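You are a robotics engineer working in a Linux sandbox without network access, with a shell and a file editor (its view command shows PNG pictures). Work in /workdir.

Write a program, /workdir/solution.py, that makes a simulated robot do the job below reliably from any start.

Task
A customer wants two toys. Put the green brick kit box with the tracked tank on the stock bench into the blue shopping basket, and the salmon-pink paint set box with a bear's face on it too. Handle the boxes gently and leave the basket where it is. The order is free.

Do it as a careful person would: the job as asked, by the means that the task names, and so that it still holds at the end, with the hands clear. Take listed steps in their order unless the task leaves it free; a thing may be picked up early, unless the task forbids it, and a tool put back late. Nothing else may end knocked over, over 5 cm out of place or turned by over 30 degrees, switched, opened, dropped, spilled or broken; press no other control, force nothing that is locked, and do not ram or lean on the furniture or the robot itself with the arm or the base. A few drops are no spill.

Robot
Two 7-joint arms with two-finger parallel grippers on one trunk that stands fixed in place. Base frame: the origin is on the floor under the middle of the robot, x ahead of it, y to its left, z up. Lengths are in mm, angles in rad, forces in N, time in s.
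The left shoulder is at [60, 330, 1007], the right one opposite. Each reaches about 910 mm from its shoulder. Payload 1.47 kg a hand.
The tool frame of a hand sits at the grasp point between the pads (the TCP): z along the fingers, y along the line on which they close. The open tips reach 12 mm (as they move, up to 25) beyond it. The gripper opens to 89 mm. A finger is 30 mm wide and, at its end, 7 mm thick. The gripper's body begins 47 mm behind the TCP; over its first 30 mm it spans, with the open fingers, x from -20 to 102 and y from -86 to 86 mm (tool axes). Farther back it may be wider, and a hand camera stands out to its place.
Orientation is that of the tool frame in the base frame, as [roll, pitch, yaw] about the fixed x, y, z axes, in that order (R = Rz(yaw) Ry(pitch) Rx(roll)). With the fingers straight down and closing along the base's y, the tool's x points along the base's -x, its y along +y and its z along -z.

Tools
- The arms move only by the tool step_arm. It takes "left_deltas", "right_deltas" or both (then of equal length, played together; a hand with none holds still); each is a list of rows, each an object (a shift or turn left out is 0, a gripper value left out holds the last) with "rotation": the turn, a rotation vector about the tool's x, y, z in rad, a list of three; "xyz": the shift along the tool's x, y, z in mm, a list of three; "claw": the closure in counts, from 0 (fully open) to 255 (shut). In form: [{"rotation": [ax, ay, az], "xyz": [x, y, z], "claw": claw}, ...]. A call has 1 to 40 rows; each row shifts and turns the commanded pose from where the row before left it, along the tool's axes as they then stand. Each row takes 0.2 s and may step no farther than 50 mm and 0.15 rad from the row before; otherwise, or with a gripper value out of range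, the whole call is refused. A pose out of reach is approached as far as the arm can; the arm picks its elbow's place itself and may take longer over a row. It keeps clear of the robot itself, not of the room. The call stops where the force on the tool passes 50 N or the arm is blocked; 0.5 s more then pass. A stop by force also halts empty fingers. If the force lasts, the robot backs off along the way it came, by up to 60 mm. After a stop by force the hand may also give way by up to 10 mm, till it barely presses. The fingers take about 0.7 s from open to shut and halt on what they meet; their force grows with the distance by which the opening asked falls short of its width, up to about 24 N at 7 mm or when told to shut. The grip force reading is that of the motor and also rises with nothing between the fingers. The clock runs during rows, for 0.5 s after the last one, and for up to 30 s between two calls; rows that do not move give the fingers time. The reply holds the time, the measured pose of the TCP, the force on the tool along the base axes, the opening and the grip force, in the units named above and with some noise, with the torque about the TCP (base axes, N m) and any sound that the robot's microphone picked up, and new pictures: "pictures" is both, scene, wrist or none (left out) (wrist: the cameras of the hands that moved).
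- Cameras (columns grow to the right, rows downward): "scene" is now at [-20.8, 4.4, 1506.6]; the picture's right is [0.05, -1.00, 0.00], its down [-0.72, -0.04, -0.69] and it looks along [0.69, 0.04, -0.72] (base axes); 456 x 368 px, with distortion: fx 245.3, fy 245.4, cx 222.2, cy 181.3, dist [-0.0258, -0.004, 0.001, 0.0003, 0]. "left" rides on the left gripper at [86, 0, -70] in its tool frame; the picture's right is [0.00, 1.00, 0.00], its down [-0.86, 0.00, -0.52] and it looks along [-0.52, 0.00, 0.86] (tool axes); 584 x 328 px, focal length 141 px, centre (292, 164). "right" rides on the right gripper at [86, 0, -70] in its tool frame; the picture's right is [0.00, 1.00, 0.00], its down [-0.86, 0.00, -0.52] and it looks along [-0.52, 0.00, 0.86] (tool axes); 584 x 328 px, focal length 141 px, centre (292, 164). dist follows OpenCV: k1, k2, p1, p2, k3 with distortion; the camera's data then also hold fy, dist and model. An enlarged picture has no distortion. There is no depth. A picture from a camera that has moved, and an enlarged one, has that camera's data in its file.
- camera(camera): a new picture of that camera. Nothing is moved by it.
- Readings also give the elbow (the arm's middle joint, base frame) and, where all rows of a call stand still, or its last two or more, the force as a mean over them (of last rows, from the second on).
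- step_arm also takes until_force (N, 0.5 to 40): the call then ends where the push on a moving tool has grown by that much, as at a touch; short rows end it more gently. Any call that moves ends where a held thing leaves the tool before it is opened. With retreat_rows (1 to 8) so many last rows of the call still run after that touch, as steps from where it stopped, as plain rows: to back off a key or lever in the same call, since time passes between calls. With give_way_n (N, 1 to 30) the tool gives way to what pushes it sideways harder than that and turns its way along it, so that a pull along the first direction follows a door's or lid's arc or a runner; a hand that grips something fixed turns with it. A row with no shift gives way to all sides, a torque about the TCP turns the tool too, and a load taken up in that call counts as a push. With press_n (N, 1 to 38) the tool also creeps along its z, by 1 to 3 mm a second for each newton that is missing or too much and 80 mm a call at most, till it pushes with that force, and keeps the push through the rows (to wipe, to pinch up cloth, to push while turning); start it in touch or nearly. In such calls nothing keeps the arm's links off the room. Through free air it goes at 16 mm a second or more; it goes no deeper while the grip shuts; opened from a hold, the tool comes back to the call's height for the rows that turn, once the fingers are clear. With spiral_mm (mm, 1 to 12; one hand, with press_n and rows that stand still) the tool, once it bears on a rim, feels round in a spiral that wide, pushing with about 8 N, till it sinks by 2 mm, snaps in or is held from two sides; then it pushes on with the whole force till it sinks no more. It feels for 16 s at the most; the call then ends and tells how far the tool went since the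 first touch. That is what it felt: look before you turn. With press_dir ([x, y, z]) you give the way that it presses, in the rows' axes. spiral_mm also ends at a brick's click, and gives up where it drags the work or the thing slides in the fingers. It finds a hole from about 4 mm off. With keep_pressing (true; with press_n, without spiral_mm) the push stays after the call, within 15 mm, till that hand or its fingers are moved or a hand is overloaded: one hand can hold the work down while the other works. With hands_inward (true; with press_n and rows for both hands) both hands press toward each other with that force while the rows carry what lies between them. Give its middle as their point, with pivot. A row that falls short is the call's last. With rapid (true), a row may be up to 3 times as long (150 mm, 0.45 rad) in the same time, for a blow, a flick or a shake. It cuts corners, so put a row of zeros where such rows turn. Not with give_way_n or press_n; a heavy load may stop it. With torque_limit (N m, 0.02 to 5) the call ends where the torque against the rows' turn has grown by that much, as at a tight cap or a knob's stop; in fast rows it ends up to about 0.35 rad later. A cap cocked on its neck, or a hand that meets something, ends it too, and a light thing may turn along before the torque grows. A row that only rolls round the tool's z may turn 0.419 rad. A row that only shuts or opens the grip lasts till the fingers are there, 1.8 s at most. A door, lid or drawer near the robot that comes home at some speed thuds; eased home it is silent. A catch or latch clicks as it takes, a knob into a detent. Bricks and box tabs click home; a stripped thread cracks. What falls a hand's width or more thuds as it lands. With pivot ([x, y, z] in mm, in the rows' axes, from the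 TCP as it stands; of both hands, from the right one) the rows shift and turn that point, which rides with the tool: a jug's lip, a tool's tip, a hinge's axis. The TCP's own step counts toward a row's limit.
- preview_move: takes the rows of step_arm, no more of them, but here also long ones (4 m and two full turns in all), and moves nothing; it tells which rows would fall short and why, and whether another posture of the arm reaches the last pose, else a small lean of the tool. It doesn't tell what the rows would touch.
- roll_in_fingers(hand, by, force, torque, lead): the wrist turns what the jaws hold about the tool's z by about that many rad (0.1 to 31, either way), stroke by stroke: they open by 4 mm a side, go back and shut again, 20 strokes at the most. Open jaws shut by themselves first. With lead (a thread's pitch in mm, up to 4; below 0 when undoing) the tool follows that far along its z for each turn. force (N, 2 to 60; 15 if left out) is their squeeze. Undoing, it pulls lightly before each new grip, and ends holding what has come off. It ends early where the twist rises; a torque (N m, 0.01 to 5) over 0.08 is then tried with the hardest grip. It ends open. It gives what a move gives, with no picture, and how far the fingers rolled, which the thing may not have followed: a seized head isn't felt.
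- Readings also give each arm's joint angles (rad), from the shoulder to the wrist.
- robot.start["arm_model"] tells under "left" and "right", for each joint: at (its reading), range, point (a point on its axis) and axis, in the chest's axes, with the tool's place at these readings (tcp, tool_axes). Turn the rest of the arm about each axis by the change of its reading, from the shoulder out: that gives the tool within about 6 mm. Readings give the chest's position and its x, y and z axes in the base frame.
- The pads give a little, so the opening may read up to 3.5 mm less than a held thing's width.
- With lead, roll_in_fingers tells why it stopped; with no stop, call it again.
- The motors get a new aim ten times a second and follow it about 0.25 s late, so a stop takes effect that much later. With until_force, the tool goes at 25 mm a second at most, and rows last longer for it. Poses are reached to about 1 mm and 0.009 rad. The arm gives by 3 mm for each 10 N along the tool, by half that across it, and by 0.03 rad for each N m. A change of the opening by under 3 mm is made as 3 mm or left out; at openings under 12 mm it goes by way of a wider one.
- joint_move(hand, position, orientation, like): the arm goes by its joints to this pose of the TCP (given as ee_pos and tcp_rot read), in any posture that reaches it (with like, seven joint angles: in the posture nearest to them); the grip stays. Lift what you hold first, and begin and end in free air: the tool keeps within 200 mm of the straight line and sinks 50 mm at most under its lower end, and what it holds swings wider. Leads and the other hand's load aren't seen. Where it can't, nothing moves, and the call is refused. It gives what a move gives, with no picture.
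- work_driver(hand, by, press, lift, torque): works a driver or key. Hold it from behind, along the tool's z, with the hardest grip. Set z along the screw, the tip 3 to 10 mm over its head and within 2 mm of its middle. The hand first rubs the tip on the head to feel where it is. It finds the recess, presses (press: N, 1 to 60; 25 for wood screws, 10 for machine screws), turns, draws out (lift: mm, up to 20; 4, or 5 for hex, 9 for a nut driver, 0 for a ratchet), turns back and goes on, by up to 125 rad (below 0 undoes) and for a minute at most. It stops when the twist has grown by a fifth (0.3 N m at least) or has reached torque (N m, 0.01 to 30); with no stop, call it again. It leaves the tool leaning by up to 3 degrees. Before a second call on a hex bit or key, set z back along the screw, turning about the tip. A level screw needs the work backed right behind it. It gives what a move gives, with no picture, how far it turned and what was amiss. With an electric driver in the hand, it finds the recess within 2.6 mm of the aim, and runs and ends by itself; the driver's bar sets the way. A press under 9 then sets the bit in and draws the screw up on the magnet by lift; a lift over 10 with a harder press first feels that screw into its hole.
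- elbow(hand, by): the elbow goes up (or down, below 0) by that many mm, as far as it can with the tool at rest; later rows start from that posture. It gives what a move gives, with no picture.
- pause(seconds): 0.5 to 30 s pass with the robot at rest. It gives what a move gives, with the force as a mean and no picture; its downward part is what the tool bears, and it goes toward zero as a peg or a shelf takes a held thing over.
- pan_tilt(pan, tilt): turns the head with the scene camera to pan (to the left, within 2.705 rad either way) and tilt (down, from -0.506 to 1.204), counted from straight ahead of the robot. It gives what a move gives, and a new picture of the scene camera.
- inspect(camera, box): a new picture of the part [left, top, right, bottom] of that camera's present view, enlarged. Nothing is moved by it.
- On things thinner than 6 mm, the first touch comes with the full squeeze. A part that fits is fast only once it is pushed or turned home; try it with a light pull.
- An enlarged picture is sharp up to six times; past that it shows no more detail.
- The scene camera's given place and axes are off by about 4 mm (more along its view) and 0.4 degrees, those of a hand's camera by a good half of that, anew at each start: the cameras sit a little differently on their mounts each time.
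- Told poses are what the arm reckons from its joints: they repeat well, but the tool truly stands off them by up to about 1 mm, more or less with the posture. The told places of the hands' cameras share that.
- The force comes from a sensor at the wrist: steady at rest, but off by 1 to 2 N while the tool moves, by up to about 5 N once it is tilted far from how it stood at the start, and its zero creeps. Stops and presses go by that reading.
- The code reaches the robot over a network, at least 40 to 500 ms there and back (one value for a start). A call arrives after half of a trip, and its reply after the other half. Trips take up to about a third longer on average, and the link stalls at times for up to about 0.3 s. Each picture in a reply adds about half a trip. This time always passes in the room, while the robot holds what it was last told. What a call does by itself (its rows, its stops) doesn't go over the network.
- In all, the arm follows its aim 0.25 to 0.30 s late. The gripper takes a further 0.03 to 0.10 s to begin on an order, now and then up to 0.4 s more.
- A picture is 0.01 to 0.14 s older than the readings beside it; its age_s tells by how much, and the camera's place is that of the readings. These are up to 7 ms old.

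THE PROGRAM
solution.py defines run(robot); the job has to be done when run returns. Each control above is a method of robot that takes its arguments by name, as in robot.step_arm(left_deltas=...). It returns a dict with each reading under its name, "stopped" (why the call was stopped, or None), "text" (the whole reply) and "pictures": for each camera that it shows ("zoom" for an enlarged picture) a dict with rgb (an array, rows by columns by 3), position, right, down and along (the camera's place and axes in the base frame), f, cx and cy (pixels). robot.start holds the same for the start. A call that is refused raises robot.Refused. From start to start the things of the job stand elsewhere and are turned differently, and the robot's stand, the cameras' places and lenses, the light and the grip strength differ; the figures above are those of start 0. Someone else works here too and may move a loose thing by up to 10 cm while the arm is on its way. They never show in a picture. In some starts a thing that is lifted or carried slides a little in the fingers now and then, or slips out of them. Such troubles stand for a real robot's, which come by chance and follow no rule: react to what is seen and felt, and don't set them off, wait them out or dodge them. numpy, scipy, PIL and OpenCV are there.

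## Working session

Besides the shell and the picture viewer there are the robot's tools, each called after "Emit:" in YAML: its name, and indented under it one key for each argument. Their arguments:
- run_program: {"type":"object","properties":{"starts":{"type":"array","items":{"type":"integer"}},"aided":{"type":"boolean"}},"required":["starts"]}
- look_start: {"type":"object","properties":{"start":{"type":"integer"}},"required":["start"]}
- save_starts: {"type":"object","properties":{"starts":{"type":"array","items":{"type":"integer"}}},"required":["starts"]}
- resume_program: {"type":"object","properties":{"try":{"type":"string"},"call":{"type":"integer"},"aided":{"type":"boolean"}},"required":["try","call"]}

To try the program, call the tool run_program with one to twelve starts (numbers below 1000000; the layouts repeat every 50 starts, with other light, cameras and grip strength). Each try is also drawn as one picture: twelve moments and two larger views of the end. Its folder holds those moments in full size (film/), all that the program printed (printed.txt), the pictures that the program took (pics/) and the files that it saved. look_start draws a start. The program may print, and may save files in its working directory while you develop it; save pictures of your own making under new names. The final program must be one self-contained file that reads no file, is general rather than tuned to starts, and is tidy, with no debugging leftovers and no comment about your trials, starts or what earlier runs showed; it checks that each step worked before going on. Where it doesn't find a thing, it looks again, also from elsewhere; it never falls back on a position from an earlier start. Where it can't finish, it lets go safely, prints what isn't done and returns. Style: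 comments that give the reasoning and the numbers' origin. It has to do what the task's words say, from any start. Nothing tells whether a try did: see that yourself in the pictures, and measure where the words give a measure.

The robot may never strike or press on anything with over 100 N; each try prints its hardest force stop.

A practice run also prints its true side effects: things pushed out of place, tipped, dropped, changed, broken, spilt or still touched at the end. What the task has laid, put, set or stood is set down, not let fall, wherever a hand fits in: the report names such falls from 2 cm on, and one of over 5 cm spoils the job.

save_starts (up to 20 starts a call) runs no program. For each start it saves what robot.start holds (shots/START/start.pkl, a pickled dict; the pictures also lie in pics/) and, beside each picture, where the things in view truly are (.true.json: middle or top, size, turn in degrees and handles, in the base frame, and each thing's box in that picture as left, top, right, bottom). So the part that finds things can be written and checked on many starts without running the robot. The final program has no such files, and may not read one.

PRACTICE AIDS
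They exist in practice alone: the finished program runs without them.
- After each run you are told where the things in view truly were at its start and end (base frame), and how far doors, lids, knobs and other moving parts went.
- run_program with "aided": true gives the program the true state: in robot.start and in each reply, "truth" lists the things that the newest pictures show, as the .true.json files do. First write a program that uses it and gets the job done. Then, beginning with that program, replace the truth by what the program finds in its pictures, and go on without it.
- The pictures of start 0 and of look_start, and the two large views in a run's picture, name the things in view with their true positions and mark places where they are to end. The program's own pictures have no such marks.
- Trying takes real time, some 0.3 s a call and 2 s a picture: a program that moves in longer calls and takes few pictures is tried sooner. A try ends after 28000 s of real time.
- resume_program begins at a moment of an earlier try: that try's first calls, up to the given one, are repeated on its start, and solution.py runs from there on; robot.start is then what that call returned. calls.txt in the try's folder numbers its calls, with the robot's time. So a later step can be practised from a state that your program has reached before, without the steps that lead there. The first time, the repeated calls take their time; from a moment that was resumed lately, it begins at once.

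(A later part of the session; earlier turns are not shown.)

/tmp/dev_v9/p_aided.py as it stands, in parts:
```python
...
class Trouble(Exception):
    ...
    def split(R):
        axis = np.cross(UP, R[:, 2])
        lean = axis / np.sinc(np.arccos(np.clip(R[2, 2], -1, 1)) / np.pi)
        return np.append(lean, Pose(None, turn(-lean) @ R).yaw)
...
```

View /workdir/runs/059_start1039/film.png

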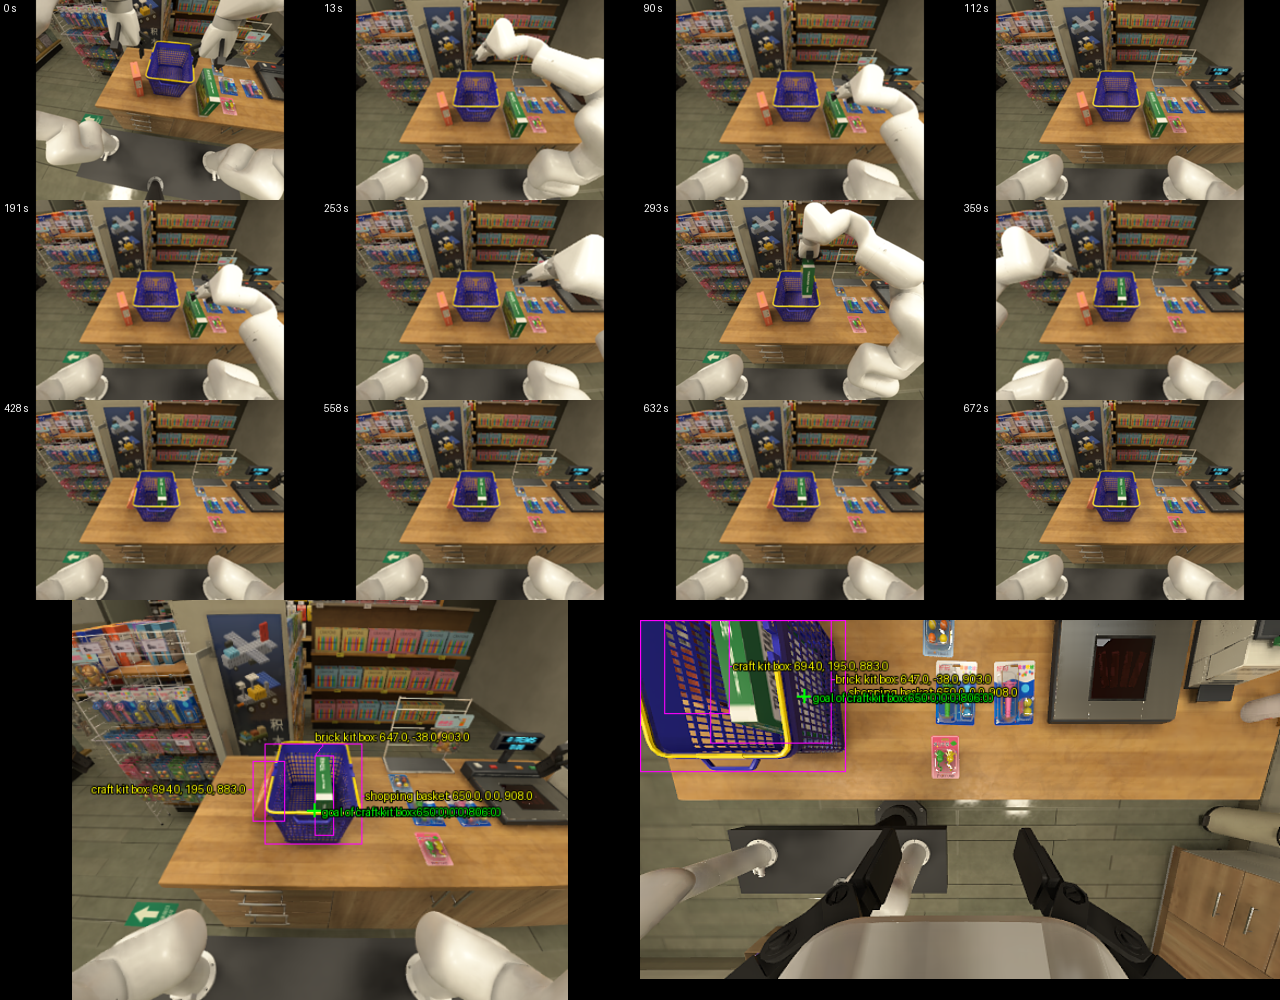

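```bash
cd /workdir && cat > dev/setdowns.py <<'E'
"""Counts, from calls.txt, the set-downs in the basket: two cameras in a row (the basket check), then a slow descent."""
import sys,glob,re
for pat in sys.argv[1:]:
  for d in sorted(glob.glob(f'runs/{pat}*'),key=lambda s:int(s.split('start')[1])):
    c=[l.split() for l in open(d+'/calls.txt')]
    t=[float(x[1]) for x in c]; n=[x[3] for x in c]
    out=[]
    for i in range(len(c)-4):
        if n[i:i+3]==['camera']*3:
            j=i+3; seq=[]
            while j<len(c) and n[j]=='step_arm': seq.append(round(t[j]-t[j-1],1)); j+=1
            out.append(seq)
    print(d,len(out),out, '|', '; '.join(l.strip().replace('Looking again: the ','') for l in open(d+'/printed.txt'))[:150])
E
python3 dev/setdowns.py 057 059
```

```text
runs/057_start1022 2 [[14.3, 1.3, 1.8, 1.2, 1.2, 4.6], [12.2, 1.2, 1.8, 1.2, 1.3, 4.6]] | 
runs/057_start1023 2 [[11.8, 2.1, 1.9, 1.4, 1.3, 4.7], [9.8, 1.8, 1.1, 1.7, 4.7]] | brick kit box didn't come up; paint set box slipped out
runs/057_start1024 2 [[13.8, 1.8, 1.4, 1.1, 1.0, 4.5], [12.5, 1.1, 1.6, 1.2, 1.1, 4.4]] | 
runs/057_start1025 1 [[11.7, 1.0, 1.4, 1.0, 1.0, 4.5]] | brick kit box slipped out; brick kit box didn't come up; brick kit box slipped out; brick kit box rests on something that a push would drag along; bri
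runs/057_start1026 1 [[12.2, 1.2, 1.5, 1.2, 1.2, 4.5]] | brick kit box slipped out; paint set box slipped out
runs/057_start1027 2 [[12.3, 1.4, 1.9, 1.4, 1.3, 3.6], [12.6, 1.4, 1.9, 1.3, 1.4, 4.8]] | brick kit box didn't come up; paint set box slipped out; paint set box slipped out; paint set box slipped out
runs/057_start1028 2 [[13.4, 1.3, 1.8, 1.4, 1.3, 4.6], [12.6, 1.2, 1.9, 1.2, 1.4, 4.6]] | 
runs/057_start1029 2 [[14.1, 1.3, 1.7, 1.6, 1.3, 4.7], [12.5, 1.3, 2.0, 1.3, 1.4, 4.7]] | 
runs/057_start1030 2 [[12.0, 1.0, 1.5, 1.0, 1.1, 4.4], [12.0, 1.0, 1.4, 1.0, 1.1, 4.4]] | 
runs/057_start1031 2 [[12.3, 1.3, 1.8, 1.1, 1.2, 4.6], [12.0, 1.1, 1.8, 1.2, 1.4, 4.5]] | 
runs/057_start1032 2 [[12.3, 1.2, 1.7, 1.2, 1.6, 4.7], [10.9, 1.4, 1.2, 1.9, 1.2, 1.4, 4.8]] | brick kit box slipped out
runs/057_start1033 2 [[12.5, 1.3, 1.7, 1.3, 1.2, 4.7], [12.5, 1.3, 1.6, 1.3, 1.3, 4.7]] | 
runs/059_start1034 2 [[11.9, 1.0, 1.4, 1.1, 1.0, 4.3], [11.9, 1.0, 1.6, 1.0, 1.0, 4.5]] | brick kit box slipped out
runs/059_start1035 2 [[11.9, 1.1, 1.5, 1.1, 1.1, 4.5], [11.4, 1.1, 1.1, 1.5, 1.1, 1.1, 4.5]] | brick kit box slipped out; paint set box slipped out
runs/059_start1036 2 [[13.3, 1.6, 1.3, 1.9, 1.3, 1.2, 4.8], [12.5, 1.3, 1.9, 1.3, 1.3, 4.7]] | brick kit box didn't come up; paint set box slipped out
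runs/059_start1037 2 [[12.5, 1.4, 2.1, 1.4, 1.4, 4.9], [13.3, 1.3, 2.1, 1.5, 1.5, 4.8]] | 
runs/059_start1038 2 [[13.8, 1.0, 1.6, 1.4, 1.0, 4.4], [12.1, 1.0, 1.8, 1.2, 1.2, 4.4]] | 
runs/059_start1039 1 [[11.7, 1.4, 1.8, 1.7, 1.9, 1.1, 4.5]] | brick kit box slipped out; brick kit box slipped out; paint set box slipped out; paint set box lies where it can't be stood up; paint set box rests on
runs/059_start1040 2 [[12.2, 1.1, 1.6, 1.1, 1.4, 4.5], [12.4, 1.1, 1.8, 1.1, 1.1, 4.6]] | 
runs/059_start1041 2 [[12.2, 0.9, 1.6, 1.1, 1.0, 4.4], [11.7, 1.0, 1.6, 0.9, 1.0, 4.4]] | 
runs/059_start1042 2 [[12.2, 1.4, 1.7, 1.4, 1.3, 4.8], [5.8, 1.7, 4.8]] | brick kit box slipped out; paint set box slipped out
runs/059_start1043 2 [[12.7, 1.4, 2.0, 1.5, 1.3, 4.8], [3.4]] | brick kit box slipped out; paint set box slipped out
runs/059_start1044 2 [[12.1, 1.0, 1.7, 1.2, 1.0, 4.5], [12.3, 1.0, 1.5, 1.0, 1.0, 4.5]] | 
runs/059_start1045 2 [[13.7, 1.1, 1.9, 1.4, 1.1, 4.6], [12.5, 1.1, 1.8, 1.2, 1.3, 4.7]] | brick kit box slipped out; brick kit box didn't come up
```

```bash
cd /workdir && cat dev/p_see.py dev/p_plan.py
```

```text
# ---------------------------------------------------------------------------
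# Seeing
#
# There is no depth, but the sizes are known. Each pixel is a ray with a colour,
# and a thing's pose is the one in which its model covers the rays of its own
# colour and none that show the bench behind it.
# ---------------------------------------------------------------------------
WORK_AREA = np.array([[260., -680.], [1060., 580.]])     # opposite corners of the bench top in reach
WOOD = np.array([.28, -.52])        # log(R/G) and log(B/G) of the bench, without a colour cast
GRIPPER_ROW = 272                   # a hand camera sees the gripper's body from this row down
IN_SIGHT = .35                      # agreement: a box in view gives .5 to 1, the bench below 0
HANDLE_Z, HANDLE_HALF, HANDLE_CORNER = BENCH_Z + 222., np.array([219.5, 149.5]), 30.


def ramp(x, zero, one):
    return np.clip((x - zero) / (one - zero), 0, 1)


def within(points, area, margin=0.):
    return ((points[..., :2] > area[0] - margin) & (points[..., :2] < area[1] + margin)).all(-1)


class View:
    """A picture as a bundle of rays, each with the share of each colour that it sees.

    Colours are told by their ratios, which shade doesn't change, and relative to the
    bench's wood as this camera sees it, which takes out the cast.
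    """

    def __init__(self, picture, wood=None):
        rgb = cv2.GaussianBlur(picture["rgb"].astype(np.float32), (0, 0), .6)
        rows, columns = np.indices(rgb.shape[:2]) + .5
        fx, fy = picture["f"], picture.get("fy", picture["f"])
        lens = np.array([[fx, 0, picture["cx"]], [0, fy, picture["cy"]], [0, 0, 1]])
        flat = cv2.undistortPoints(np.dstack([columns, rows]).reshape(-1, 1, 2), lens, picture.get("dist"))
        self.origin = np.asarray(picture["position"], float)
        self.rays = unit(flat[:, 0] @ [picture["right"], picture["down"]] + picture["along"])

        log, bright, strongest = np.log(rgb + 4), rgb.mean(-1), rgb.max(-1)
        ratios = log[..., [0, 2]] - log[..., [1]]
        self.wood = wood or self.measure_wood(ratios.reshape(-1, 2), bright.ravel())
        red, blue = np.moveaxis(ratios - self.wood[0] + WOOD, -1, 0)
        # In glare the red channel clips first; on salmon and on wood its ratio then lacks about .15.
        red = red + .15 * ramp(rgb[..., 0], 245, 253) * ramp(red, .04, .12)
        # Measured (red, blue): green top (-.6, -.55), salmon top (.45, -.28), handles (.1, -1.1),
        # basket (.1, 1.3), white (.04, -.1), floor (-.02, -.25). The ramps lie between these.
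        lit = ramp(strongest, 20, 35)
        salmon = ramp(red + blue, -.1, .04) * ramp(red, .18, .28) * ramp(blue, -.02, -.12) * ramp(strongest, 50, 80)
        green = ramp(red, -.08, -.22) * ramp(blue, -.08, -.22) * lit
        pale = ramp(red, .18, .12) * ramp(np.abs(blue + .14), .24, .16) * (1 - green)
        white = pale * ramp(bright / self.wood[1], .85, 1.1)
        colours = {
            "green": green,
            # Wood seen through the basket's mesh blurs to specks of salmon.
            "salmon": cv2.morphologyEx(salmon, cv2.MORPH_OPEN, np.ones((3, 3))),
            "yellow": ramp(red + blue, -.38, -.58) * ramp(np.abs(red - .1), .2, .12) * ramp(bright, 50, 90),
            "blue": ramp(blue, .1, .4) * ramp(red, -.3, -.15),
            "wood": ramp(np.hypot(red - WOOD[0], (blue - WOOD[1]) / 1.3), .17, .09) * lit,
            "white": white,
            "floor": pale * ramp(bright / self.wood[1], .8, .65) * ramp(strongest, 35, 55),
            "dark": ramp(strongest, 55, 35),
        }
        # The robot's own parts tell nothing: its gripper, and what is white in front of the bench.
        on_hand = "dist" not in picture
        short = self.at_height(BENCH_Z)[:, 0].reshape(rows.shape) < WORK_AREA[0, 0]
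        hidden = on_hand & (rows > GRIPPER_ROW) | short & (white > .1)
        self.colours = {name: np.where(hidden, name == "dark", share).ravel() for name, share in colours.items()}

    def measure_wood(self, ratios, bright):
        """The ratios and the brightness that prevail on the bench top."""
        on_bench = within(self.at_height(BENCH_Z), WORK_AREA, -60.) & (bright > 70)
        wood = WOOD, 130.
        for radius in (.28, .15, .08):
            alike = on_bench & (np.linalg.norm(ratios - wood[0], axis=-1) < radius)
            if alike.sum() > 1000:
                wood = np.median(ratios[alike], 0), np.median(bright[alike])
        return wood

    def at_height(self, z, chosen=slice(None)):
        """Where the rays come down to z; far away for those that don't."""
        rays = self.rays[chosen]
        return self.origin + rays * ((z - self.origin[2]) / np.minimum(rays[:, 2], -1e-3))[:, None]

    def covered_by(self, box, margin=0.):
        grown = box.pose.shifted(-margin * box.pose.R[:, 2])
        return np.isfinite(meeting(box.size + 2 * margin, grown[None], self.origin, self.rays)[0][0])


def some(chosen, count):
    """The indices of up to count of the chosen."""
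    return np.random.default_rng(0).permutation(np.flatnonzero(chosen))[:count]


def scattered(middle, spread, count):
    return middle + np.random.default_rng(0).uniform(-1, 1, (count, len(spread))) * spread


def best_of(score, guesses, margin):
    """The parameters with the highest score, and that score, bred from the best of the guesses."""
    guesses = guesses[np.argsort(-score(guesses))[:40]]
    bounds = np.stack([guesses.min(0) - margin, guesses.max(0) + margin], 1)
    found = differential_evolution(lambda x: -score(x.T), bounds, strategy="randtobest1bin", init=guesses, seed=0,
                                   maxiter=10 * len(bounds), tol=0, recombination=.9, polish=False,
                                   vectorized=True, updating="deferred")
    return found.x, -found.fun


def meeting(size, poses, origin, rays):
    """For each pose of a box and each ray: how far along it the box begins, and whether with its top."""
    start = np.float32(np.einsum("ni,nik->kn", origin - poses.p, poses.R) - (UP * size / 2)[:, None])
    pace = 1 / (np.float32(poses.R.transpose(2, 0, 1)) @ np.float32(rays.T) + 1e-9)
    middle, half = pace * -start[..., None], np.abs(pace) * np.float32(size / 2)[:, None, None]
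    planes = middle - half
    enter, leave = planes.max(0), (middle + half).min(0)
    return np.where(leave > np.maximum(enter, 0), enter, np.inf), enter == planes[2]


def basket_depth(basket, origin, rays):
    """How far along each ray the basket's wall or floor is; 0 for rays that miss it."""
    depths = (np.linspace(RIM_Z, FLOOR_Z, 29) - origin[2]) / np.minimum(rays[:, 2:], -1e-3)
    beyond = basket.beyond_wall(origin + rays[:, None] * depths[..., None])
    met = (np.abs(beyond - 5) < 18) | (np.sign(beyond) != np.sign(beyond[:, :1]))
    met[:, -1] |= beyond[:, -1] < 0
    return np.where(met.any(1), depths[np.arange(len(rays)), met.argmax(1)], 0)


class Evidence:
    """What some rays of a view say for and against a toy's box covering them, in pixels."""

    def __init__(self, view, toy, basket, chosen, count=3000):
        taken = some(chosen, count)
        seen = {name: share[taken] for name, share in view.colours.items()}
        self.origin, self.rays = view.origin, view.rays[taken]
        self.pixels = chosen.sum() / max(len(taken), 1)
        # Labels and glare are white and the fingers dark. The sides bear pictures in all
        # colours (the tank is partly yellow), while the top is plain.
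        own = seen[toy.colour]
        behind = seen["wood"] + seen["blue"] + seen["yellow"] * (toy is not BRICK_KIT)
        rest = np.clip(1 - own - behind - seen["white"] - seen["dark"], 0, 1)
        self.on_side = own + .4 * seen["white"] + .2 * rest - behind - .5 * seen["floor"]
        self.on_top = self.on_side - .9 * rest
        # The basket speaks against a box only where the box would be in front of it.
        self.depth = np.full(len(taken), 1e4)
        of_basket = seen["blue"] + seen["yellow"] > .3
        self.depth[of_basket] = basket_depth(basket, self.origin, self.rays[of_basket])

    def score(self, size, poses):
        scores = []
        for k in range(0, len(poses.p), 50):
            depth, top = meeting(size, poses[k:k + 50], self.origin, self.rays)
            scores.append(np.where(depth < self.depth, np.where(top, self.on_top, self.on_side), 0).sum(1))
        return np.concatenate(scores) * self.pixels


def plausibility(evidence, size, poses, basket):
    """The evidence for each pose of a box, less 40 pixels for each mm that it would cut into the basket's wall."""
    points = poses.place(box_points(size, (4, 2, 3)))
    beyond = np.where(points[..., 2] < RIM_Z, basket.beyond_wall(points), 0)
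    cut = np.minimum(beyond.max(-1), -beyond.min(-1))
    return sum(e.score(size, poses) for e in evidence) - 40 * np.maximum(cut - 8, 0)


def agreement(views, box, basket):
    """How well the views show the box: the share of its own colour and its labels, less that of wood."""
    own, white, wood, count = 0, 0, 0, 0
    for view in views:
        seen = {name: share[view.covered_by(box)] for name, share in view.colours.items()}
        own, white, wood = own + seen[box.toy.colour].sum(), white + seen["white"].sum(), wood + seen["wood"].sum()
        count += np.clip(1 - seen["dark"] - seen["blue"], 0, 1).sum()
    # White alone proves nothing, but the label on a box's back is up to three times its coloured border.
    return (own + min(white, 3 * own) - wood) / max(count, 300)


def on_bench(size, xy, R):
    """Poses of a box that is turned by R and lies on the bench with its middle over xy."""
    return resting(size, xy[..., :2] - R[..., :2, 2] * size[2] / 2, BENCH_Z, R)


def refit_box(views, box, basket, shift, swing, roll=0.):
    """The box at its best place, yaw and sideways roll near the given ones, and its score."""
    evidence = [Evidence(view, box.toy, basket, view.covered_by(box, shift + 20)) for view in views]

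    def poses(x):
        R = yawed(x[:, 2]) @ box.pose.R @ turn(x[:, 3:] * [1, 0, 0])
        return on_bench(box.size, box.middle[:2] + x[:, :2], R)

    spread = np.array([shift, shift, swing, roll])
    x, score = best_of(lambda x: plausibility(evidence, box.size, poses(x), basket),
                       scattered(0, spread, 800 if roll else 400), spread / 2)
    return replace(box, pose=poses(x[None])[0]), score


def best_attitude(views, toy, place, basket):
    """The toy's box near a place: upright, on end, flat or leaning, whichever fits best."""
    size, fits = np.array(toy.size), []
    # An unlikely attitude has to fit clearly better; a free roll too, as it gains up to 6 % by chance.
    for size, R, roll, weight in ((size, np.eye(3), 0., 1.), (size[::-1], np.eye(3), 0., .93), (size, FLAT, 0., .93),
                                  (size, np.eye(3), 1.4, .86), (size[::-1], np.eye(3), 1.4, .86)):
        rough, _ = refit_box(views, Box(toy, size, on_bench(size, place, R)), basket, 110., np.pi / 2, roll)
        fit, score = refit_box(views, rough, basket, 25., .2, roll / 7)
        fits.append((weight * score, fit))
    return max(fits, key=lambda fit: fit[0])[1]


def find_box(views, toy, basket):
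    """The toy's box, anywhere on the bench or in the basket; None if the views don't show it."""
    size, rng = np.array(toy.size), np.random.default_rng(0)
    places, evidence = [], []
    for view in views:
        over_bench = within(view.at_height(BENCH_Z + 100), WORK_AREA, 100.)
        own = some(over_bench & (view.colours[toy.colour] > .5), 600)
        places.append(view.at_height(BENCH_Z + rng.uniform(40, 200, len(own)), own))
        evidence.append(Evidence(view, toy, basket, over_bench, 6000))
    places = np.concatenate(places)
    places = places[within(places, WORK_AREA)]
    yaws = yawed(rng.uniform(0, np.pi, len(places)))
    found = []
    if len(places):
        poses = (on_bench(size, places, R) for R in (yaws, yaws @ FLAT))
        scores = np.max([sum(e.score(size, pose) for e in evidence) for pose in poses], 0)
    # Goods on the shelves have these colours too, so the best few places are tried.
    while len(places) and len(found) < 6:
        best = places[scores.argmax()]
        box = best_attitude(views, toy, best, basket)
        found.append((agreement(views, box, basket), box))
        if found[-1][0] > .5:
            break
        far = np.linalg.norm((places - best)[:, :2], axis=1) > 170
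        places, scores = places[far], scores[far]
    return max(found + [(IN_SIGHT, None)], key=lambda fit: fit[0])[1]


def refit_held(view, box, tool, basket):
    """The box in the hand, where it can only slide and turn in the plane of the pads."""
    evidence = Evidence(view, box.toy, basket, view.covered_by(box, 25.), 4000)
    grip = box.pose.local(tool.p)

    def poses(x):
        R = turn(x[:, 3:] @ [[0, 1, 0], [0, 0, 1]])
        return box.pose @ Pose(grip + x[:, :3] - R @ grip, R)

    def score(x):
        # The brick kit's ends are out of the picture, so of equal fits the least slide is taken.
        share = evidence.score(box.size, poses(x)) / evidence.pixels / len(evidence.rays)
        return share - .006 * np.abs(x / [30, 30, 60, .6, .3]).sum(1)

    # The shift and the turn across the pads only take up the error of the camera's mount.
    spread = np.array([8, 3, 25, .3, .02])
    x, _ = best_of(score, scattered([0, 0, -15, 0, 0], spread, 600), spread)
    return replace(box, pose=poses(x[None] * [1, 0, 1, 1, 0])[0])


def handle_points(view):
    """The yellow that a view shows at the handles' height, one point to each 4 mm square."""
    points = view.at_height(HANDLE_Z, view.colours["yellow"] > .5)[:, :2]
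    return 4 * np.unique(np.round(points[within(points, WORK_AREA, 200.)] / 4), axis=0)


def fit_handles(points, guess, shift, swing):
    """The basket near a guess whose folded handles pass through most of the points, and how many."""
    middle, spread = np.append(guess.p[:2], guess.yaw), np.array([shift, shift, swing])
    points = points[some(np.linalg.norm(points - middle[:2], axis=1) < 420, 2000)]

    def score(x):
        local = (points - x[:, None, :2]) @ yawed(x[:, 2])[:, :2, :2]
        return (1 / (1 + (beyond_outline(local, HANDLE_HALF, HANDLE_CORNER) / 12) ** 2)).sum(1)

    (x, y, yaw), count = best_of(score, scattered(middle, spread, 600), spread / 4)
    return Basket(upright(x, y, FLOOR_Z, yaw)), count


def find_basket(view):
    """The basket, anywhere on the bench; None if the view doesn't show it."""
    # Taken at this height, the mean of the blue is within 100 of the basket's middle.
    blue = view.at_height(BENCH_Z + 80, view.colours["blue"] > .9)
    blue = blue[within(blue, WORK_AREA)]
    if len(blue) < 500:
        return None
    points = handle_points(view)
    rough, _ = max((fit_handles(points, upright(*blue.mean(0), yaw), 130., .35)
                    for yaw in np.radians(np.arange(0, 180, 30))), key=lambda fit: fit[1])
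    basket, count = fit_handles(points, rough.pose, 25., .08)
    return basket if count > 60 else None       # seen whole, the handles give 160 and more


def bench_around(view, box):
    """How far ahead the bench's front edge is, and what lies on it near a box, a point to each 10 mm square."""
    points, wood = view.at_height(BENCH_Z), view.colours["wood"]
    near = within(points, box.middle[1] * np.array([0, 1]) + [[100., -400.], [1000., 400.]])
    near &= ~view.covered_by(box, 15.)
    # The edge has wood in the 30 mm behind it and none in the 30 mm before it.
    counts, places = np.histogram(points[near, 0], np.arange(100., 520.), weights=wood[near])
    edge = places[30 + np.correlate(counts, np.repeat([-2., 1.], 30)).argmax()]
    things = near & (wood + view.colours["dark"] < .1) & (points[:, 0] > edge + 15)
    return edge, 10 * np.unique(np.round(points[things] / 10), axis=0)


# ---------------------------------------------------------------------------
# Planning
#
# A box is gripped across its thickness from above and stays upright. It rises
# in a column over its place, crosses above the rim and sinks in a column in
# the basket. With the fingers straight down an arm reaches only 690 mm, so far
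# places need a tilted hand, a grip nearer the box's end, or a box that leans
# toward the robot. Each of these has a cost, as has a narrow gap; the cheapest
# plan is taken.
# ---------------------------------------------------------------------------
PICK_GAP = 24.        # the fingers come down this much wider than the box ...
RELEASE_GAP = 12.     # ... and open by this much in the basket, where room is short
STATIONS = np.linspace(0, 1, 6)     # where a column is checked, from its foot to its top

# Shapes of a column: the box's sideways lean at the foot, and its lean and its shift toward the shoulder
# (below 0: away from it) at the top. The boxes tip at 14 degrees, so from 6 they settle back upright.
SHAPES = np.array([(*np.radians([foot, top]), 0) for foot in (0, 3, 6) for top in (0, 10, 20, 30) if top >= foot]
                  + [(0, 0, shift) for shift in (-150, -80, 50, 100, 150)])


def hand_spheres(opening):
    """Spheres (x, y, z, radius in the tool frame) that cover the hand, from pictures of it."""
    side = opening / 2
    half = [(x, side + 6, z, 8) for x in (-9, 9) for z in (-10, 13)]                # finger
    half += [(0, side + 11, -27, 12), (0, side + 25, -44, 12), (0, side / 2 + 54, -62, 12)]  # linkage
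    half += [(0, 28, -72, 27), (0, 18, -125, 37)]                                   # body
    middle = [(-42, 0, -103, 25), (90, 0, -86, 25), (0, 0, -190, 45), (0, 0, -250, 55)]  # block, camera, wrist
    return np.array(half + [(x, -y, z, r) for x, y, z, r in half] + middle, float)


def grips(box):
    """The ways to hold a box: for each tilt and place along it, the holds from deep to shallow."""
    length, _, height = box.size
    for tilt in np.radians([0, 15, 28, 38, 46, 53, 60]):
        for offset in length * np.array([0, .09, .18, .27]):
            # As deep as the hand allows, 5 mm short of its inner links (17 aside, 36 behind
            # the TCP) and of its block (58 aside, 85 behind) where that is over the box.
            deepest = 36 * np.cos(tilt) - 17 * np.sin(tilt) - 5
            if offset + 58 * np.cos(tilt) + 85 * np.sin(tilt) < length / 2 + 12:
                deepest = min(deepest, 85 * np.cos(tilt) - 58 * np.sin(tilt) - 5)
            yield [Pose(np.array([-offset, 0, height - depth]), pointing(0., tilt))
                   for depth in np.arange(deepest, -3, -10)]


def grip_cost(box, hold):
    """A shallow grip leaves little room for sliding, and the pads hold about 0.4 N m."""
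    return ((31 - box.size[2] + hold.p[2]) / 16) ** 2 + (hold.p[0] * box.toy.weight / 150) ** 2


def backed_off(tool, by=75.):
    """The pose from which the fingers come onto a box: above it and back along the fingers."""
    up = np.cross(tool.R[..., 1], np.cross(UP, tool.R[..., 1]))    # upward in the plane of the box
    return tool.shifted(by * unit(unit(up) - tool.R[..., 2]))


def column(size, spots, shapes, hand):
    """The poses of a box on its way up from upright spots; axes: spot, shape, station."""
    spots, (foot, top, shift), share = spots[:, None, None], shapes.T[..., None, None], STATIONS[:, None]
    home = unit((SHOULDER[hand] - spots.p) * [1, 1, 0])
    axis, along = np.cross(UP, home), spots.R[..., 0]
    roll_axis = along * np.sign((axis * along).sum(-1, keepdims=True))
    R = turn(roll_axis * foot * (1 - share) + axis * top * share) @ spots.R
    z = spots.p[..., 2]
    return resting(size, spots.p + home * shift * share, z + (CARRY_Z - z) * STATIONS, R)


def nearer_hand(place):
    return "left" if place[1] > 0 else "right"


def wrist_place(tool, hand):
    """Where the wrist joint is, with the arm bent toward it the short way."""
    fingers = tool.R[..., 2]
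    behind = tool.p - WRIST_BACK * fingers
    home = SHOULDER[hand] - behind
    return behind + WRIST_ASIDE * unit(home - fingers * (home * fingers).sum(-1, keepdims=True))


def arm_span(tool, hand):
    return np.linalg.norm(wrist_place(tool, hand) - SHOULDER[hand], axis=-1)


def drawn_in(tool, hand):
    """The pose, moved level toward the shoulder until it is well in reach."""
    while arm_span(tool, hand) > ARM_SPAN - 10 and np.hypot(*(tool.p - SHOULDER[hand])[:2]) > 300:
        tool = tool.shifted(5 * unit((SHOULDER[hand] - tool.p) * [1, 1, 0]))
    return tool


def forearm_points(tool, hand):
    """The wrist and two points toward the elbow, which stands up from the line to the shoulder."""
    wrist = wrist_place(tool, hand)
    rise = np.sqrt(np.maximum(649 ** 2 - arm_span(tool, hand) ** 2, 0)) / 2
    elbow = (wrist + SHOULDER[hand]) / 2 + .7 * rise[..., None] * UP
    return np.stack([wrist + share * (elbow - wrist) for share in (0, .3, .6)], -2)


def reach_cost(tool, hand):
    """Grows toward the stretched arm and toward the folded one (which spans 140)."""
    span = arm_span(tool, hand)
    cost = (np.maximum(span - 585, 0) / 35) ** 2 + (np.maximum(290 - span, 0) / 50) ** 2
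    return np.where(span > ARM_SPAN, np.inf, cost)


def twist_cost(place, yaw, hand):
    """The last joint turns 175 degrees either way from the camera facing outward."""
    outward = place - SHOULDER[hand]
    twist = np.abs(wrap(yaw - np.arctan2(outward[..., 1], outward[..., 0])))
    return np.where(twist > 2.1, np.inf, .15 * twist ** 2)


def gap_cost(gap):
    """Places are known to about 4 mm; from 28 on a gap is no concern."""
    return np.where(gap < 4, np.inf, (np.maximum(28 - gap, 0) / 9) ** 2)


def brink_cost(size, poses):
    """A box shouldn't hang so near the bench's front edge that, falling on its side, it would slide off."""
    fallen = poses.p[..., 0] - np.abs(poses.R[..., 0, 1]) * size[1:].sum() / 2
    return (np.maximum(WORK_AREA[0, 0] + 150 - fallen, 0) / 35) ** 2


def clearance(points, obstacles, radius=0.):
    return np.min([(thing.distance(points) - radius).min(-1) for thing in obstacles], 0)


def column_costs(box, spots, holds, hand, obstacles, picking):
    """The cost of each spot with each hold, and the shape of column that gives it."""
    poses = column(box.size, spots, SHAPES, hand)
    edges = box_points(box.size, (5, 2, 4))
    gap = clearance(poses.place(edges), obstacles).min(-1)
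    if picking:
        # It may stand as close to its neighbour as it likes, as long as it comes no closer.
        gap = gap + np.maximum(12 - clearance(box.pose.place(edges), obstacles), 0)
    base = gap_cost(gap) + twist_cost(spots.p, spots.yaw, hand)[:, None]
    # Should a leaning box slip, it lands on its side, which over the bench is the worse.
    base += np.abs(SHAPES) @ ([1e4, 20, .004] if picking else [50, 6, .01])
    base += brink_cost(box.size, poses[:, :, len(STATIONS) // 2]) if picking else 0
    spheres = hand_spheres(box.size[1] + (PICK_GAP if picking else RELEASE_GAP))
    costs = np.full((len(holds),) + base.shape, np.inf)
    open_ways = np.nonzero(np.isfinite(base))
    poses, base = poses[open_ways], base[open_ways]
    for cost, hold in zip(costs, holds):
        tool = poses @ hold
        total = base + reach_cost(tool, hand).max(-1)
        near = np.isfinite(total)
        foot = tool[near, 0]
        gap = clearance(forearm_points(foot, hand), obstacles, 55.)
        for pose in (foot, backed_off(foot, 35.)):
            gap = np.minimum(gap, clearance(pose.place(spheres[:, :3]), obstacles, spheres[:, 3]))
        total[near] += .5 * gap_cost(gap + 4)
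        cost[open_ways] = total
    return costs.min(-1).T, costs.argmin(-1).T


def basket_spots(size, basket):
    """Upright poses of a box all over the basket's floor, at least 6 mm from its edge."""
    spots = []
    for yaw in np.radians(np.arange(0, 360, 7.5 if size[0] > 2 * FLOOR_HALF[1] else 15.)):
        room = FLOOR_HALF - 6 - np.abs(yawed(yaw)[:2, :2]) @ size[:2] / 2
        if room.min() > 0:
            x, y = (np.linspace(-r, r, 1 + 2 * min(int(r / 6) + 1, 6)) for r in room)
            spots += [(a, b, yaw) for a in x for b in y]
    x, y, yaw = np.array(spots).T
    return basket.pose @ upright(x, y, 0., yaw)


def footprint_gaps(a, half_a, b, half_b):
    """The gap between each rectangle a and each rectangle b, along the best separating axis."""
    offsets = b.p[None, :, :2] - a.p[:, None, :2]
    between = b.yaw[None, :] - a.yaw[:, None]
    cos, sin = np.abs(np.cos(between)), np.abs(np.sin(between))
    gaps = []
    for axes, own, other in ((a.R[:, None], half_a, half_b), (b.R[None, :], half_b, half_a)):
        for k in (0, 1):
            gaps.append(np.abs((offsets * axes[..., :2, k]).sum(-1)) - own[k] - other[k] * cos - other[1 - k] * sin)
    return np.max(gaps, 0)


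@dataclass
class Pick:
    hand: str
    hold: Pose          # the tool in the box's frame
    pose: Pose          # the box once gripped, its x toward the hand camera's side
    shape: int
    cost: float


@dataclass
class Place:
    pick: Pick
    pose: Pose          # the box where it is to stand
    shape: int
    cost: float         # with that of the pick


def gripped_pose(box, hold, yaw):
    """The box turned to yaw about the point where it is held."""
    flip = np.pi * (np.abs(wrap(yaw - box.pose.yaw)) > np.pi / 2)
    point = (box.pose @ upright(0., 0., 0., flip) @ hold).p
    return Pose(point - yawed(yaw) @ hold.p, yawed(yaw))


def picks_of(box, hand, obstacles):
    """For each hold that can be taken, the cheapest way to take it."""
    # Open fingers fit over a box that is askew by up to 0.4 rad and turn it as they shut.
    # That brings a far box which stands across the arm into reach.
    askew = np.tile([0, -.2, .2, -.4, .4], 2)
    yaws = box.pose.yaw + askew + np.repeat([0, np.pi], 5)
    picks = []
    for holds in filter(None, grips(box)):
        poses = gripped_pose(box, holds[0], yaws)
        costs, shapes = column_costs(box, poses, holds, hand, obstacles, True)
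        costs += 35 * np.abs(askew)[:, None] + [grip_cost(box, hold) for hold in holds]
        k, h = np.unravel_index(costs.argmin(), costs.shape)
        if np.isfinite(costs[k, h]):
            picks.append(Pick(hand, holds[h], poses[k], shapes[k, h], costs[k, h]))
    return picks


def clear_of(spots, size, other):
    """The spots that another box leaves, and what their nearness to it costs."""
    # On top of a box that has fallen over in the basket there is room too, but the floor is better.
    rises = np.arange(0., 100., 10.)
    points = spots.place(box_points(size, (9, 3, 3)))[:, None] + rises[:, None, None] * UP
    costs = gap_cost(clearance(points, [other]) - 3) + 3 * rises
    free, lowest = np.isfinite(costs).any(1), np.isfinite(costs).argmax(1)
    return spots.shifted(rises[lowest, None] * UP)[free], costs[free, lowest[free]]


def places_of(box, picks, basket, others):
    """For each spot in the basket that one of these picks (of one hand) can serve, the cheapest way."""
    places, holds = [], [pick.hold for pick in picks]
    for spots in batches(basket_spots(box.size, basket)) if picks else []:
        spots, crowding = clear_of(spots, box.size, *others) if others else (spots, np.zeros(len(spots)))
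        if len(spots):
            costs, shapes = column_costs(box, spots, holds, picks[0].hand, [basket] + others, False)
            costs += crowding[:, None] + [pick.cost for pick in picks]
            places += [Place(picks[k], spots[s], shapes[s, k], costs[s, k])
                       for s, k in enumerate(costs.argmin(1)) if np.isfinite(costs[s, k])]
    return places


def stacked(poses):
    return Pose(np.array([pose.p for pose in poses]), np.array([pose.R for pose in poses]))


def leaving_room(plans, box, next_plans, next_box):
    """Each plan's cost together with that of the best plan that it leaves for the next box."""
    next_spots = stacked([plan.pose for plan in next_plans])
    fingers = Pose(stacked([plan.pose @ plan.pick.hold for plan in next_plans]).p, next_spots.R)
    finger_half = np.array([30., (next_box.size[1] + RELEASE_GAP) / 2 + 18])
    half, later = box.size[:2] / 2, []
    for spots in batches(stacked([plan.pose for plan in plans])):
        cost = (gap_cost(footprint_gaps(spots, half, next_spots, next_box.size[:2] / 2) - 3)
                + .5 * gap_cost(footprint_gaps(spots, half, fingers, finger_half) - 3))
        later.append((cost + [plan.cost for plan in next_plans]).min(1))
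    return np.concatenate(later) + [plan.cost for plan in plans]


def plans_for(box, basket, others):
    """All ways to bring a box into the basket with the nearer hand or, failing that, the other."""
    for hand in (nearer_hand(box.middle), OTHER_HAND[nearer_hand(box.middle)]):
        plans = places_of(box, picks_of(box, hand, [basket] + others), basket, others)
        if plans:
            break
    return plans


def best_plan(box, basket, others):
    """The cheapest way for this box that leaves room for one that is still to come; None if there is none."""
    plans = plans_for(box, basket, others)
    if not plans:
        return None
    costs = np.array([plan.cost for plan in plans])
    for other in others:
        later = [] if basket.holds(other) else plans_for(other, basket, [])
        if later:
            costs = np.minimum(leaving_room(plans, box, later, other), costs + 1000)
    return plans[costs.argmin()]
```

```bash
cd /workdir && ls runs | wc -l; for d in $(ls -dv runs/0[3-5]*); do if grep -q "Not done" $d/printed.txt 2>/dev/null; then echo "$d $(wc -l < $d/calls.txt) | $(grep -E 'Looking again' $d/printed.txt | sed 's/Looking again: the //; s/ box//; s/that a push would drag along//' | uniq | tr '\n' ';' | cut -c1-170)"; fi; done; ls runs | cut -c1-3 | uniq -c | tail -32 | tr '\n' ' '; ls dev
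```

```text
236
runs/034_start253 96 | paint set slipped out;paint set isn't in sight;
runs/034_start257 193 | brick kit slipped out;brick kit rests on something ;fingers didn't get down behind the fallen;paint set slipped out;
runs/040_start257 311 | fingers didn't get round the fallen's corner;fallen didn't come up;fingers didn't get round the fallen's corner;brick kit didn't come up;paint set slipped out;
runs/042_start33 111 | brick kit slipped out;brick kit isn't in sight;
runs/043_start33 96 | brick kit lies where it can't be stood up;
runs/044_start33 133 | brick kit isn't in sight;paint set slipped out;
runs/045_start33 132 | brick kit isn't in sight;paint set slipped out;
runs/046_start70 205 | Looking again (staging) the paint set slipped out;Looking again (staging) the fingers met something on their way down;Looking again (staging) the paint set doesn't stay i
runs/047_start43 110 | brick kit slipped out;paint set slipped out;paint set can't be brought into the basket from where it is;
runs/047_start45 90 | paint set slipped out;paint set can't be brought into the basket from where it is;
runs/048_start443 99 | paint set can't be brought into the basket from where it is;
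runs/049_start403 134 | Looking again (staging) the fallen didn't come up;Looking again (staging) the paint set slipped out;paint set lies where it can't be stood up;
runs/049_start407 401 | Looking again (staging) the paint set slipped out;Looking again (staging) the paint set didn't come up;Looking again (staging) the paint set slipped out;brick kit slipped
runs/052_start469 204 | fingers don't get down behind the fallen;hand didn't get over the fallen;paint set slipped out;paint set can't be brought into the basket from where it is;
runs/053_start1008 88 | brick kit slipped out;brick kit rests on something ;paint set slipped out;
runs/055_start1015 246 | brick kit didn't come up;paint set slipped out;paint set didn't come up;paint set slipped out;paint set isn't in sight;
runs/056_start1015 156 | brick kit slipped out;brick kit didn't come up;brick kit slipped out;paint set slipped out;paint set isn't in sight;
runs/057_start1025 113 | brick kit slipped out;brick kit didn't come up;brick kit slipped out;brick kit rests on something ;
runs/059_start1039 141 | brick kit slipped out;paint set slipped out;paint set lies where it can't be stood up;paint set rests on something ;
      1 028       1 029       1 030      12 031       8 032      12 033       8 034       1 035       1 036       1 037       1 038       1 039       1 040      10 041      10 042       1 043       1 044       1 045       4 046      10 047       4 048       6 049       3 050       2 051       6 052      10 053      12 054       3 055       6 056      12 057       1 058      12 059 base.py
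col.py
colstat.py
ed.py
layouts.pkl
lg.sh
logs.py
mk.sh
mont.py
p_aided.py
p_debug.py
p_geom.py
p_job.py
p_plan.py
p_raise.py
p_see.py
pr.sh
rec.sh
rect.py
setdowns.py
summ.sh
t_agree.py
t_all.py
t_bask.py
t_cover.py
t_edge.py
t_end.py
t_fall.py
t_falls.py
t_falls2.py
t_hand.py
t_handle.py
t_held.py
t_hover.py
t_pics.py
t_plan.py
t_prof.py
t_raise.py
t_see.py
t_show.py
t_srv.py
t_tilt.py
t_turn.py
x_drag.py
x_drop.py
x_few.py
x_fric.py
x_lay.py
x_lay2.py
x_moved.py
x_off.py
x_pinch.py
x_prev.py
x_side.py
```

```bash
cd /workdir && cat dev/mk.sh dev/p_debug.py dev/x_lay2.py dev/ed.py dev/mont.py; ls runs/059_start1039/pics | grep png | tr '\n' ' '
```

```text
#!/bin/sh
cd /workdir
if [ "$1" = final ]; then cat dev/p_geom.py dev/p_see.py dev/p_plan.py dev/p_raise.py dev/p_job.py > solution.py
else cat dev/p_geom.py dev/p_see.py dev/p_plan.py dev/p_raise.py dev/p_job.py dev/p_debug.py $1 > solution.py; fi
python3 -c "import solution" && wc -l solution.py; rm -rf __pycache__


# ---- development instrumentation (not part of the final program) ----
import pickle, time, traceback
np.set_printoptions(precision=1, suppress=True)
LOG, TRUTH = [], {}
class Spy:
    def __init__(s, robot):
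        s.r, s.start, s.Refused = robot, robot.start, robot.Refused
        s.now = robot.start; s.n = 0
        s.note('start', {}, robot.start)
    def note(s, name, kw, r):
        import sys as _s
        f = _s._getframe(2); st = []
        while f and len(st) < 5:
            st.append(f.f_code.co_name); f = f.f_back
        tag = '<'.join(x for x in st if x not in ('move', 'run', 'follow', 'look', 'deliver', '<module>', '<listcomp>'))
        for t in r.get('truth', []): TRUTH[t['name']] = t
        if 'clock' in r and 'left_ee_pos' in r: s.now = r
        if r.get('pictures'):
            LOG.append(dict(tag=tag, n=s.n, pictures=r['pictures'], truth=dict(TRUTH), seen=[t['name'] for t in r.get('truth', [])],
                            now={k: v for k, v in s.now.items() if k not in ('pictures', 'truth', 'arm_model')}))
        hands = [h for h in SHOULDER if (h + '_deltas' in kw or kw.get('hand') == h) and name != 'preview_move']
        for h in hands:
            print(f"{s.n:3d} {r['clock']:6.1f} {h[0]} {tag[:26]:26s}", np.round(r[h+'_ee_pos']).astype(int).tolist(), 'F', r[h+'_wrist_force'], 'w', r[h+'_grip_width'], r[h+'_finger_force'],
                  'el', np.round(r[h+'_elbow']).astype(int).tolist(), 'q7 %.1f' % r[h+'_joint angles'][6], r['stopped'] or '', *[l for l in r['text'].split('\n') if 'sound' in l or 'short' in l])
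        if 'truth' in r and r.get('pictures') and name != 'start':
            print('        truth', [(t['name'][:5], t['centre'], t['yaw'], t['tilt']) for t in r['truth'] if 'kit' in t['name'] or 'shopping' in t['name']])
    def __getattr__(s, name):
        def call(**kw):
            r = getattr(s.r, name)(**kw); s.n += 1
            s.note(name, kw, r); return r
        return call
def _d(b): return 'None' if b is None else f"{b.middle if isinstance(b, Box) else b.pose.p} yaw {np.degrees(b.pose.yaw):.1f} tilt {np.degrees(np.arccos(np.clip(b.pose.R[2,2],-1,1))):.0f}" + (f" h{b.size[2]:.0f}" if isinstance(b, Box) else '')
def _wrap(owner, name, after):
    fn = owner[name] if isinstance(owner, dict) else getattr(owner, name)
    def w(*a, **k):
        r = fn(*a, **k); after(r, *a); return r
    if isinstance(owner, dict): owner[name] = w
    else: setattr(owner, name, w)
_wrap(Job, 'survey', lambda r, j: print('SURVEY basket', _d(j.basket), *['| ' + t.colour + ' ' + _d(b) for t, b in j.boxes.items()]))
_wrap(globals(), 'agreement', lambda r, v, b, k: r > .2 and print(f'        agree {r:.2f} {b.toy.colour} {len(v)}v', _d(b)))
_wrap(globals(), 'fit_handles', lambda r, p, g, *a: a[1] != .35 and print(f'        handles {r[1]:.0f}/{len(p)}', _d(r[0])))
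_wrap(globals(), 'best_plan', lambda p, box, k, o: p and print('PLAN', box.toy.colour, p.pick.hand, 'cost %.1f/%.1f' % (p.pick.cost, p.cost), 'tilt', np.degrees(np.arccos(-p.pick.hold.R[2, 2])).round(), p.pick.hold.p.round(), 'askew', wrap(2 * (p.pick.pose.yaw - box.pose.yaw)).round(2) / 2, (SHAPES[[p.pick.shape, p.shape]] * [57.3, 57.3, 1]).round().tolist(), (k.pose.inverse() @ p.pose).p.round()[:2], np.degrees((k.pose.inverse() @ p.pose).yaw).round()))
_wrap(Carry, 'check_grip', lambda r, c: print('        grip slid', c.hold.p - c.pick.hold.p, 'turn %.1f' % np.degrees(Rotation.from_matrix(c.hold.R @ c.pick.hold.R.T).as_rotvec()[1]), 'low %.0f' % c.held().corners[:, 2].min(), _d(c.held())))
_wrap(globals(), 'best_push', lambda r, slab, hand, o, edge, cl: print('PLAN push', _d(slab), 'edge %.0f' % edge, 'now %.1f' % raising_costs(slab.size, slab.pose, hand, edge), 'push %.1f' % r[1], r[0] and (r[0].p[2], r[0].p[-3], np.degrees([r[0][0].yaw, r[0][-1].yaw, np.arccos(min(1, -r[0].R[0, 2, 2]))]))))
_run = run
def run(robot):
    try:
        _run(Spy(robot))
    except Exception:
        traceback.print_exc(file=__import__('sys').stdout)
    finally:
        pickle.dump(LOG, open('log2.pkl', 'wb'))
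        print('\n' * 3 + ' ' * 3000)
_wrap(globals(), 'quarter_turns', lambda r, box, hand, *a: print('PLAN turns', _d(box), hand, len(r)))
_sw = Job.swing
def _swing(job, hand, box, rs):
    r = rs[0]
    print('PLAN swing', r.p[0].round(), r.p[-1].round(), np.degrees(np.arcsin(r.R[[0, -1], 2, 0].clip(-1, 1))).round(), 'yaw', np.degrees(np.arctan2(r.R[[0, -1], 0, 1], -r.R[[0, -1], 1, 1])).round())
    _sw(job, hand, box, rs)
Job.swing = _swing

# practice only: lay a box flat at a random place and yaw near the basket, then run the job
_job_run = _run
def _run(robot):
    job = Job(robot); body = job.body
    job.survey()
    rng = np.random.default_rng(int(abs(TRUTH['brick kit box']['centre'][0] * 3 + 70 * robot.start['right_ee_pos'][2])))
    toy = _TOY
    side = -1 if toy is BRICK_KIT else 1
    for _ in range(5):
        try:
            box = job.boxes[toy]; hand = nearer_hand(box.middle); solid = replace(job.basket, solid=True)
            if not box.stands: break
            pick = min(picks_of(box, hand, [solid]), key=lambda p: p.cost + 3 * abs(p.hold.R[2, 0]))
            a = np.linspace(0, .9, 7)[1:]; spheres = hand_spheres(FULL_OPENING)
            for _ in range(20000):
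                R = yawed(rng.uniform(-1.5, 1.5)); foot = np.array([rng.uniform(400, 850), side * rng.uniform(100, 450), BENCH_Z]); way = rng.choice([-1, 1])
                Rs = R @ turn(np.outer(a, [way, 0, 0]))
                poses = resting(box.size, foot + np.outer(a / .9, R @ [0, way * 88, 0]), BENCH_Z + 6, Rs)
                tools = poses @ pick.hold
                flat = Box(toy, box.size, on_bench(box.size, foot + R @ [0, way * (88 - 26 - box.size[2] / 2), 0], R @ FLAT))
                gap = solid.distance(flat.pose.place(box_points(box.size, (7, 2, 7)))).min()
                if (0 < gap < 25 and flat.middle[0] > 400 and abs(flat.middle[1]) < (330 if toy is BRICK_KIT else 450) and arm_span(tools, hand).max() < 590 and arm_span(tools, hand).min() > 280
                    and clearance(tools.place(spheres[:, :3]), [solid], spheres[:, 3]).min() > 10 and clearance(forearm_points(tools, hand), [solid], 55.).min() > 10
                    and solid.distance(poses.place(box_points(box.size, (5, 2, 4)))).min() > 8 and solid.distance(Pose(foot, R).place(box_points(box.size, (5, 2, 4)))).min() > 15
                    and arm_span(Pose(foot + 265 * UP, R) @ pick.hold, hand) < 600): break
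            else: break
            grip = pick.pose @ pick.hold
            body.park(OTHER_HAND[hand]); body.travel(hand, drawn_in(backed_off(grip, 110.), hand)); body.move(hand, [grip], until_force=4)
            c = Carry(body, pick, replace(box, pose=pick.pose), job.basket)
            c.lift()
            spot = Pose(foot, R)
            c.cross(spot, 0)
            c.follow(spot.shifted(12 * UP)[None], step=25.)
            c.follow(poses, step=20., swing=.08)
            body.fingers(hand, FULL_OPENING)
            t = body.tool(hand); up = Rs[-1][:, 2]
            body.move(hand, [t.shifted(50 * up), drawn_in(t.shifted(50 * up + 120 * UP), hand)])
            break
        except Trouble as t:
            print('Looking again (staging)', t); body.fingers(hand, FULL_OPENING); body.withdraw(hand); job.survey()
    print('DROP staged')
    robot.start = dict(body.now, pictures=robot.start['pictures'])
    _job_run(robot)
_TOY = PAINT_SET
def sub(f, a, b, n=1):
    s=open(f).read(); assert s.count(a)>=1, (f,a); open(f,'w').write(s.replace(a,b) if n==0 else s.replace(a,b,n))
P='dev/p_plan.py'; G='dev/p_geom.py'; J='dev/p_job.py'; S='dev/p_see.py'; D='dev/p_debug.py'
import sys
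from PIL import Image, ImageDraw
def mont(files,out,cols=3,scale=1.0,labels=True):
    ims=[Image.open(f).convert('RGB') for f in files]
    ims=[i.resize((int(i.width*scale),int(i.height*scale)),Image.LANCZOS) for i in ims]
    W=max(i.width for i in ims);H=max(i.height for i in ims)
    m=Image.new('RGB',(W*cols,H*((len(ims)+cols-1)//cols)))
    for k,(i,f) in enumerate(zip(ims,files)):
        m.paste(i,((k%cols)*W,(k//cols)*H))
        if labels: ImageDraw.Draw(m).text(((k%cols)*W+3,(k//cols)*H+3),'/'.join(f.split('/')[-3::2]),fill=(255,255,0))
    m.save(out)
if __name__=='__main__':
    mont(sys.argv[4:],sys.argv[1],int(sys.argv[2]),float(sys.argv[3]))
000_left.png 000_right.png 000_scene.png 004_scene.png 007_right.png 010_right.png 013_right.png 016_right.png 021_right.png 023_right.png 033_scene.png 035_right.png 038_right.png 041_right.png 044_right.png 048_right.png 050_right.png 059_scene.png 061_right.png 064_right.png 067_right.png 071_right.png 073_right.png 076_right.png 079_right.png 080_scene.png 081_right.png 091_scene.png 093_left.png 096_left.png 098_left.png 102_left.png 105_left.png 108_left.png 111_scene.png 114_left.png 118_right.png 120_right.png 123_left.png 125_left.png 128_left.png 130_scene.png 132_left.png 136_right.png 138_right.png 141_left.png 143_left.png 146_scene.png 148_left.png 152_right.png 154_right.png 157_left.png 159_left.png 162_scene.png 164_left.png 
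```

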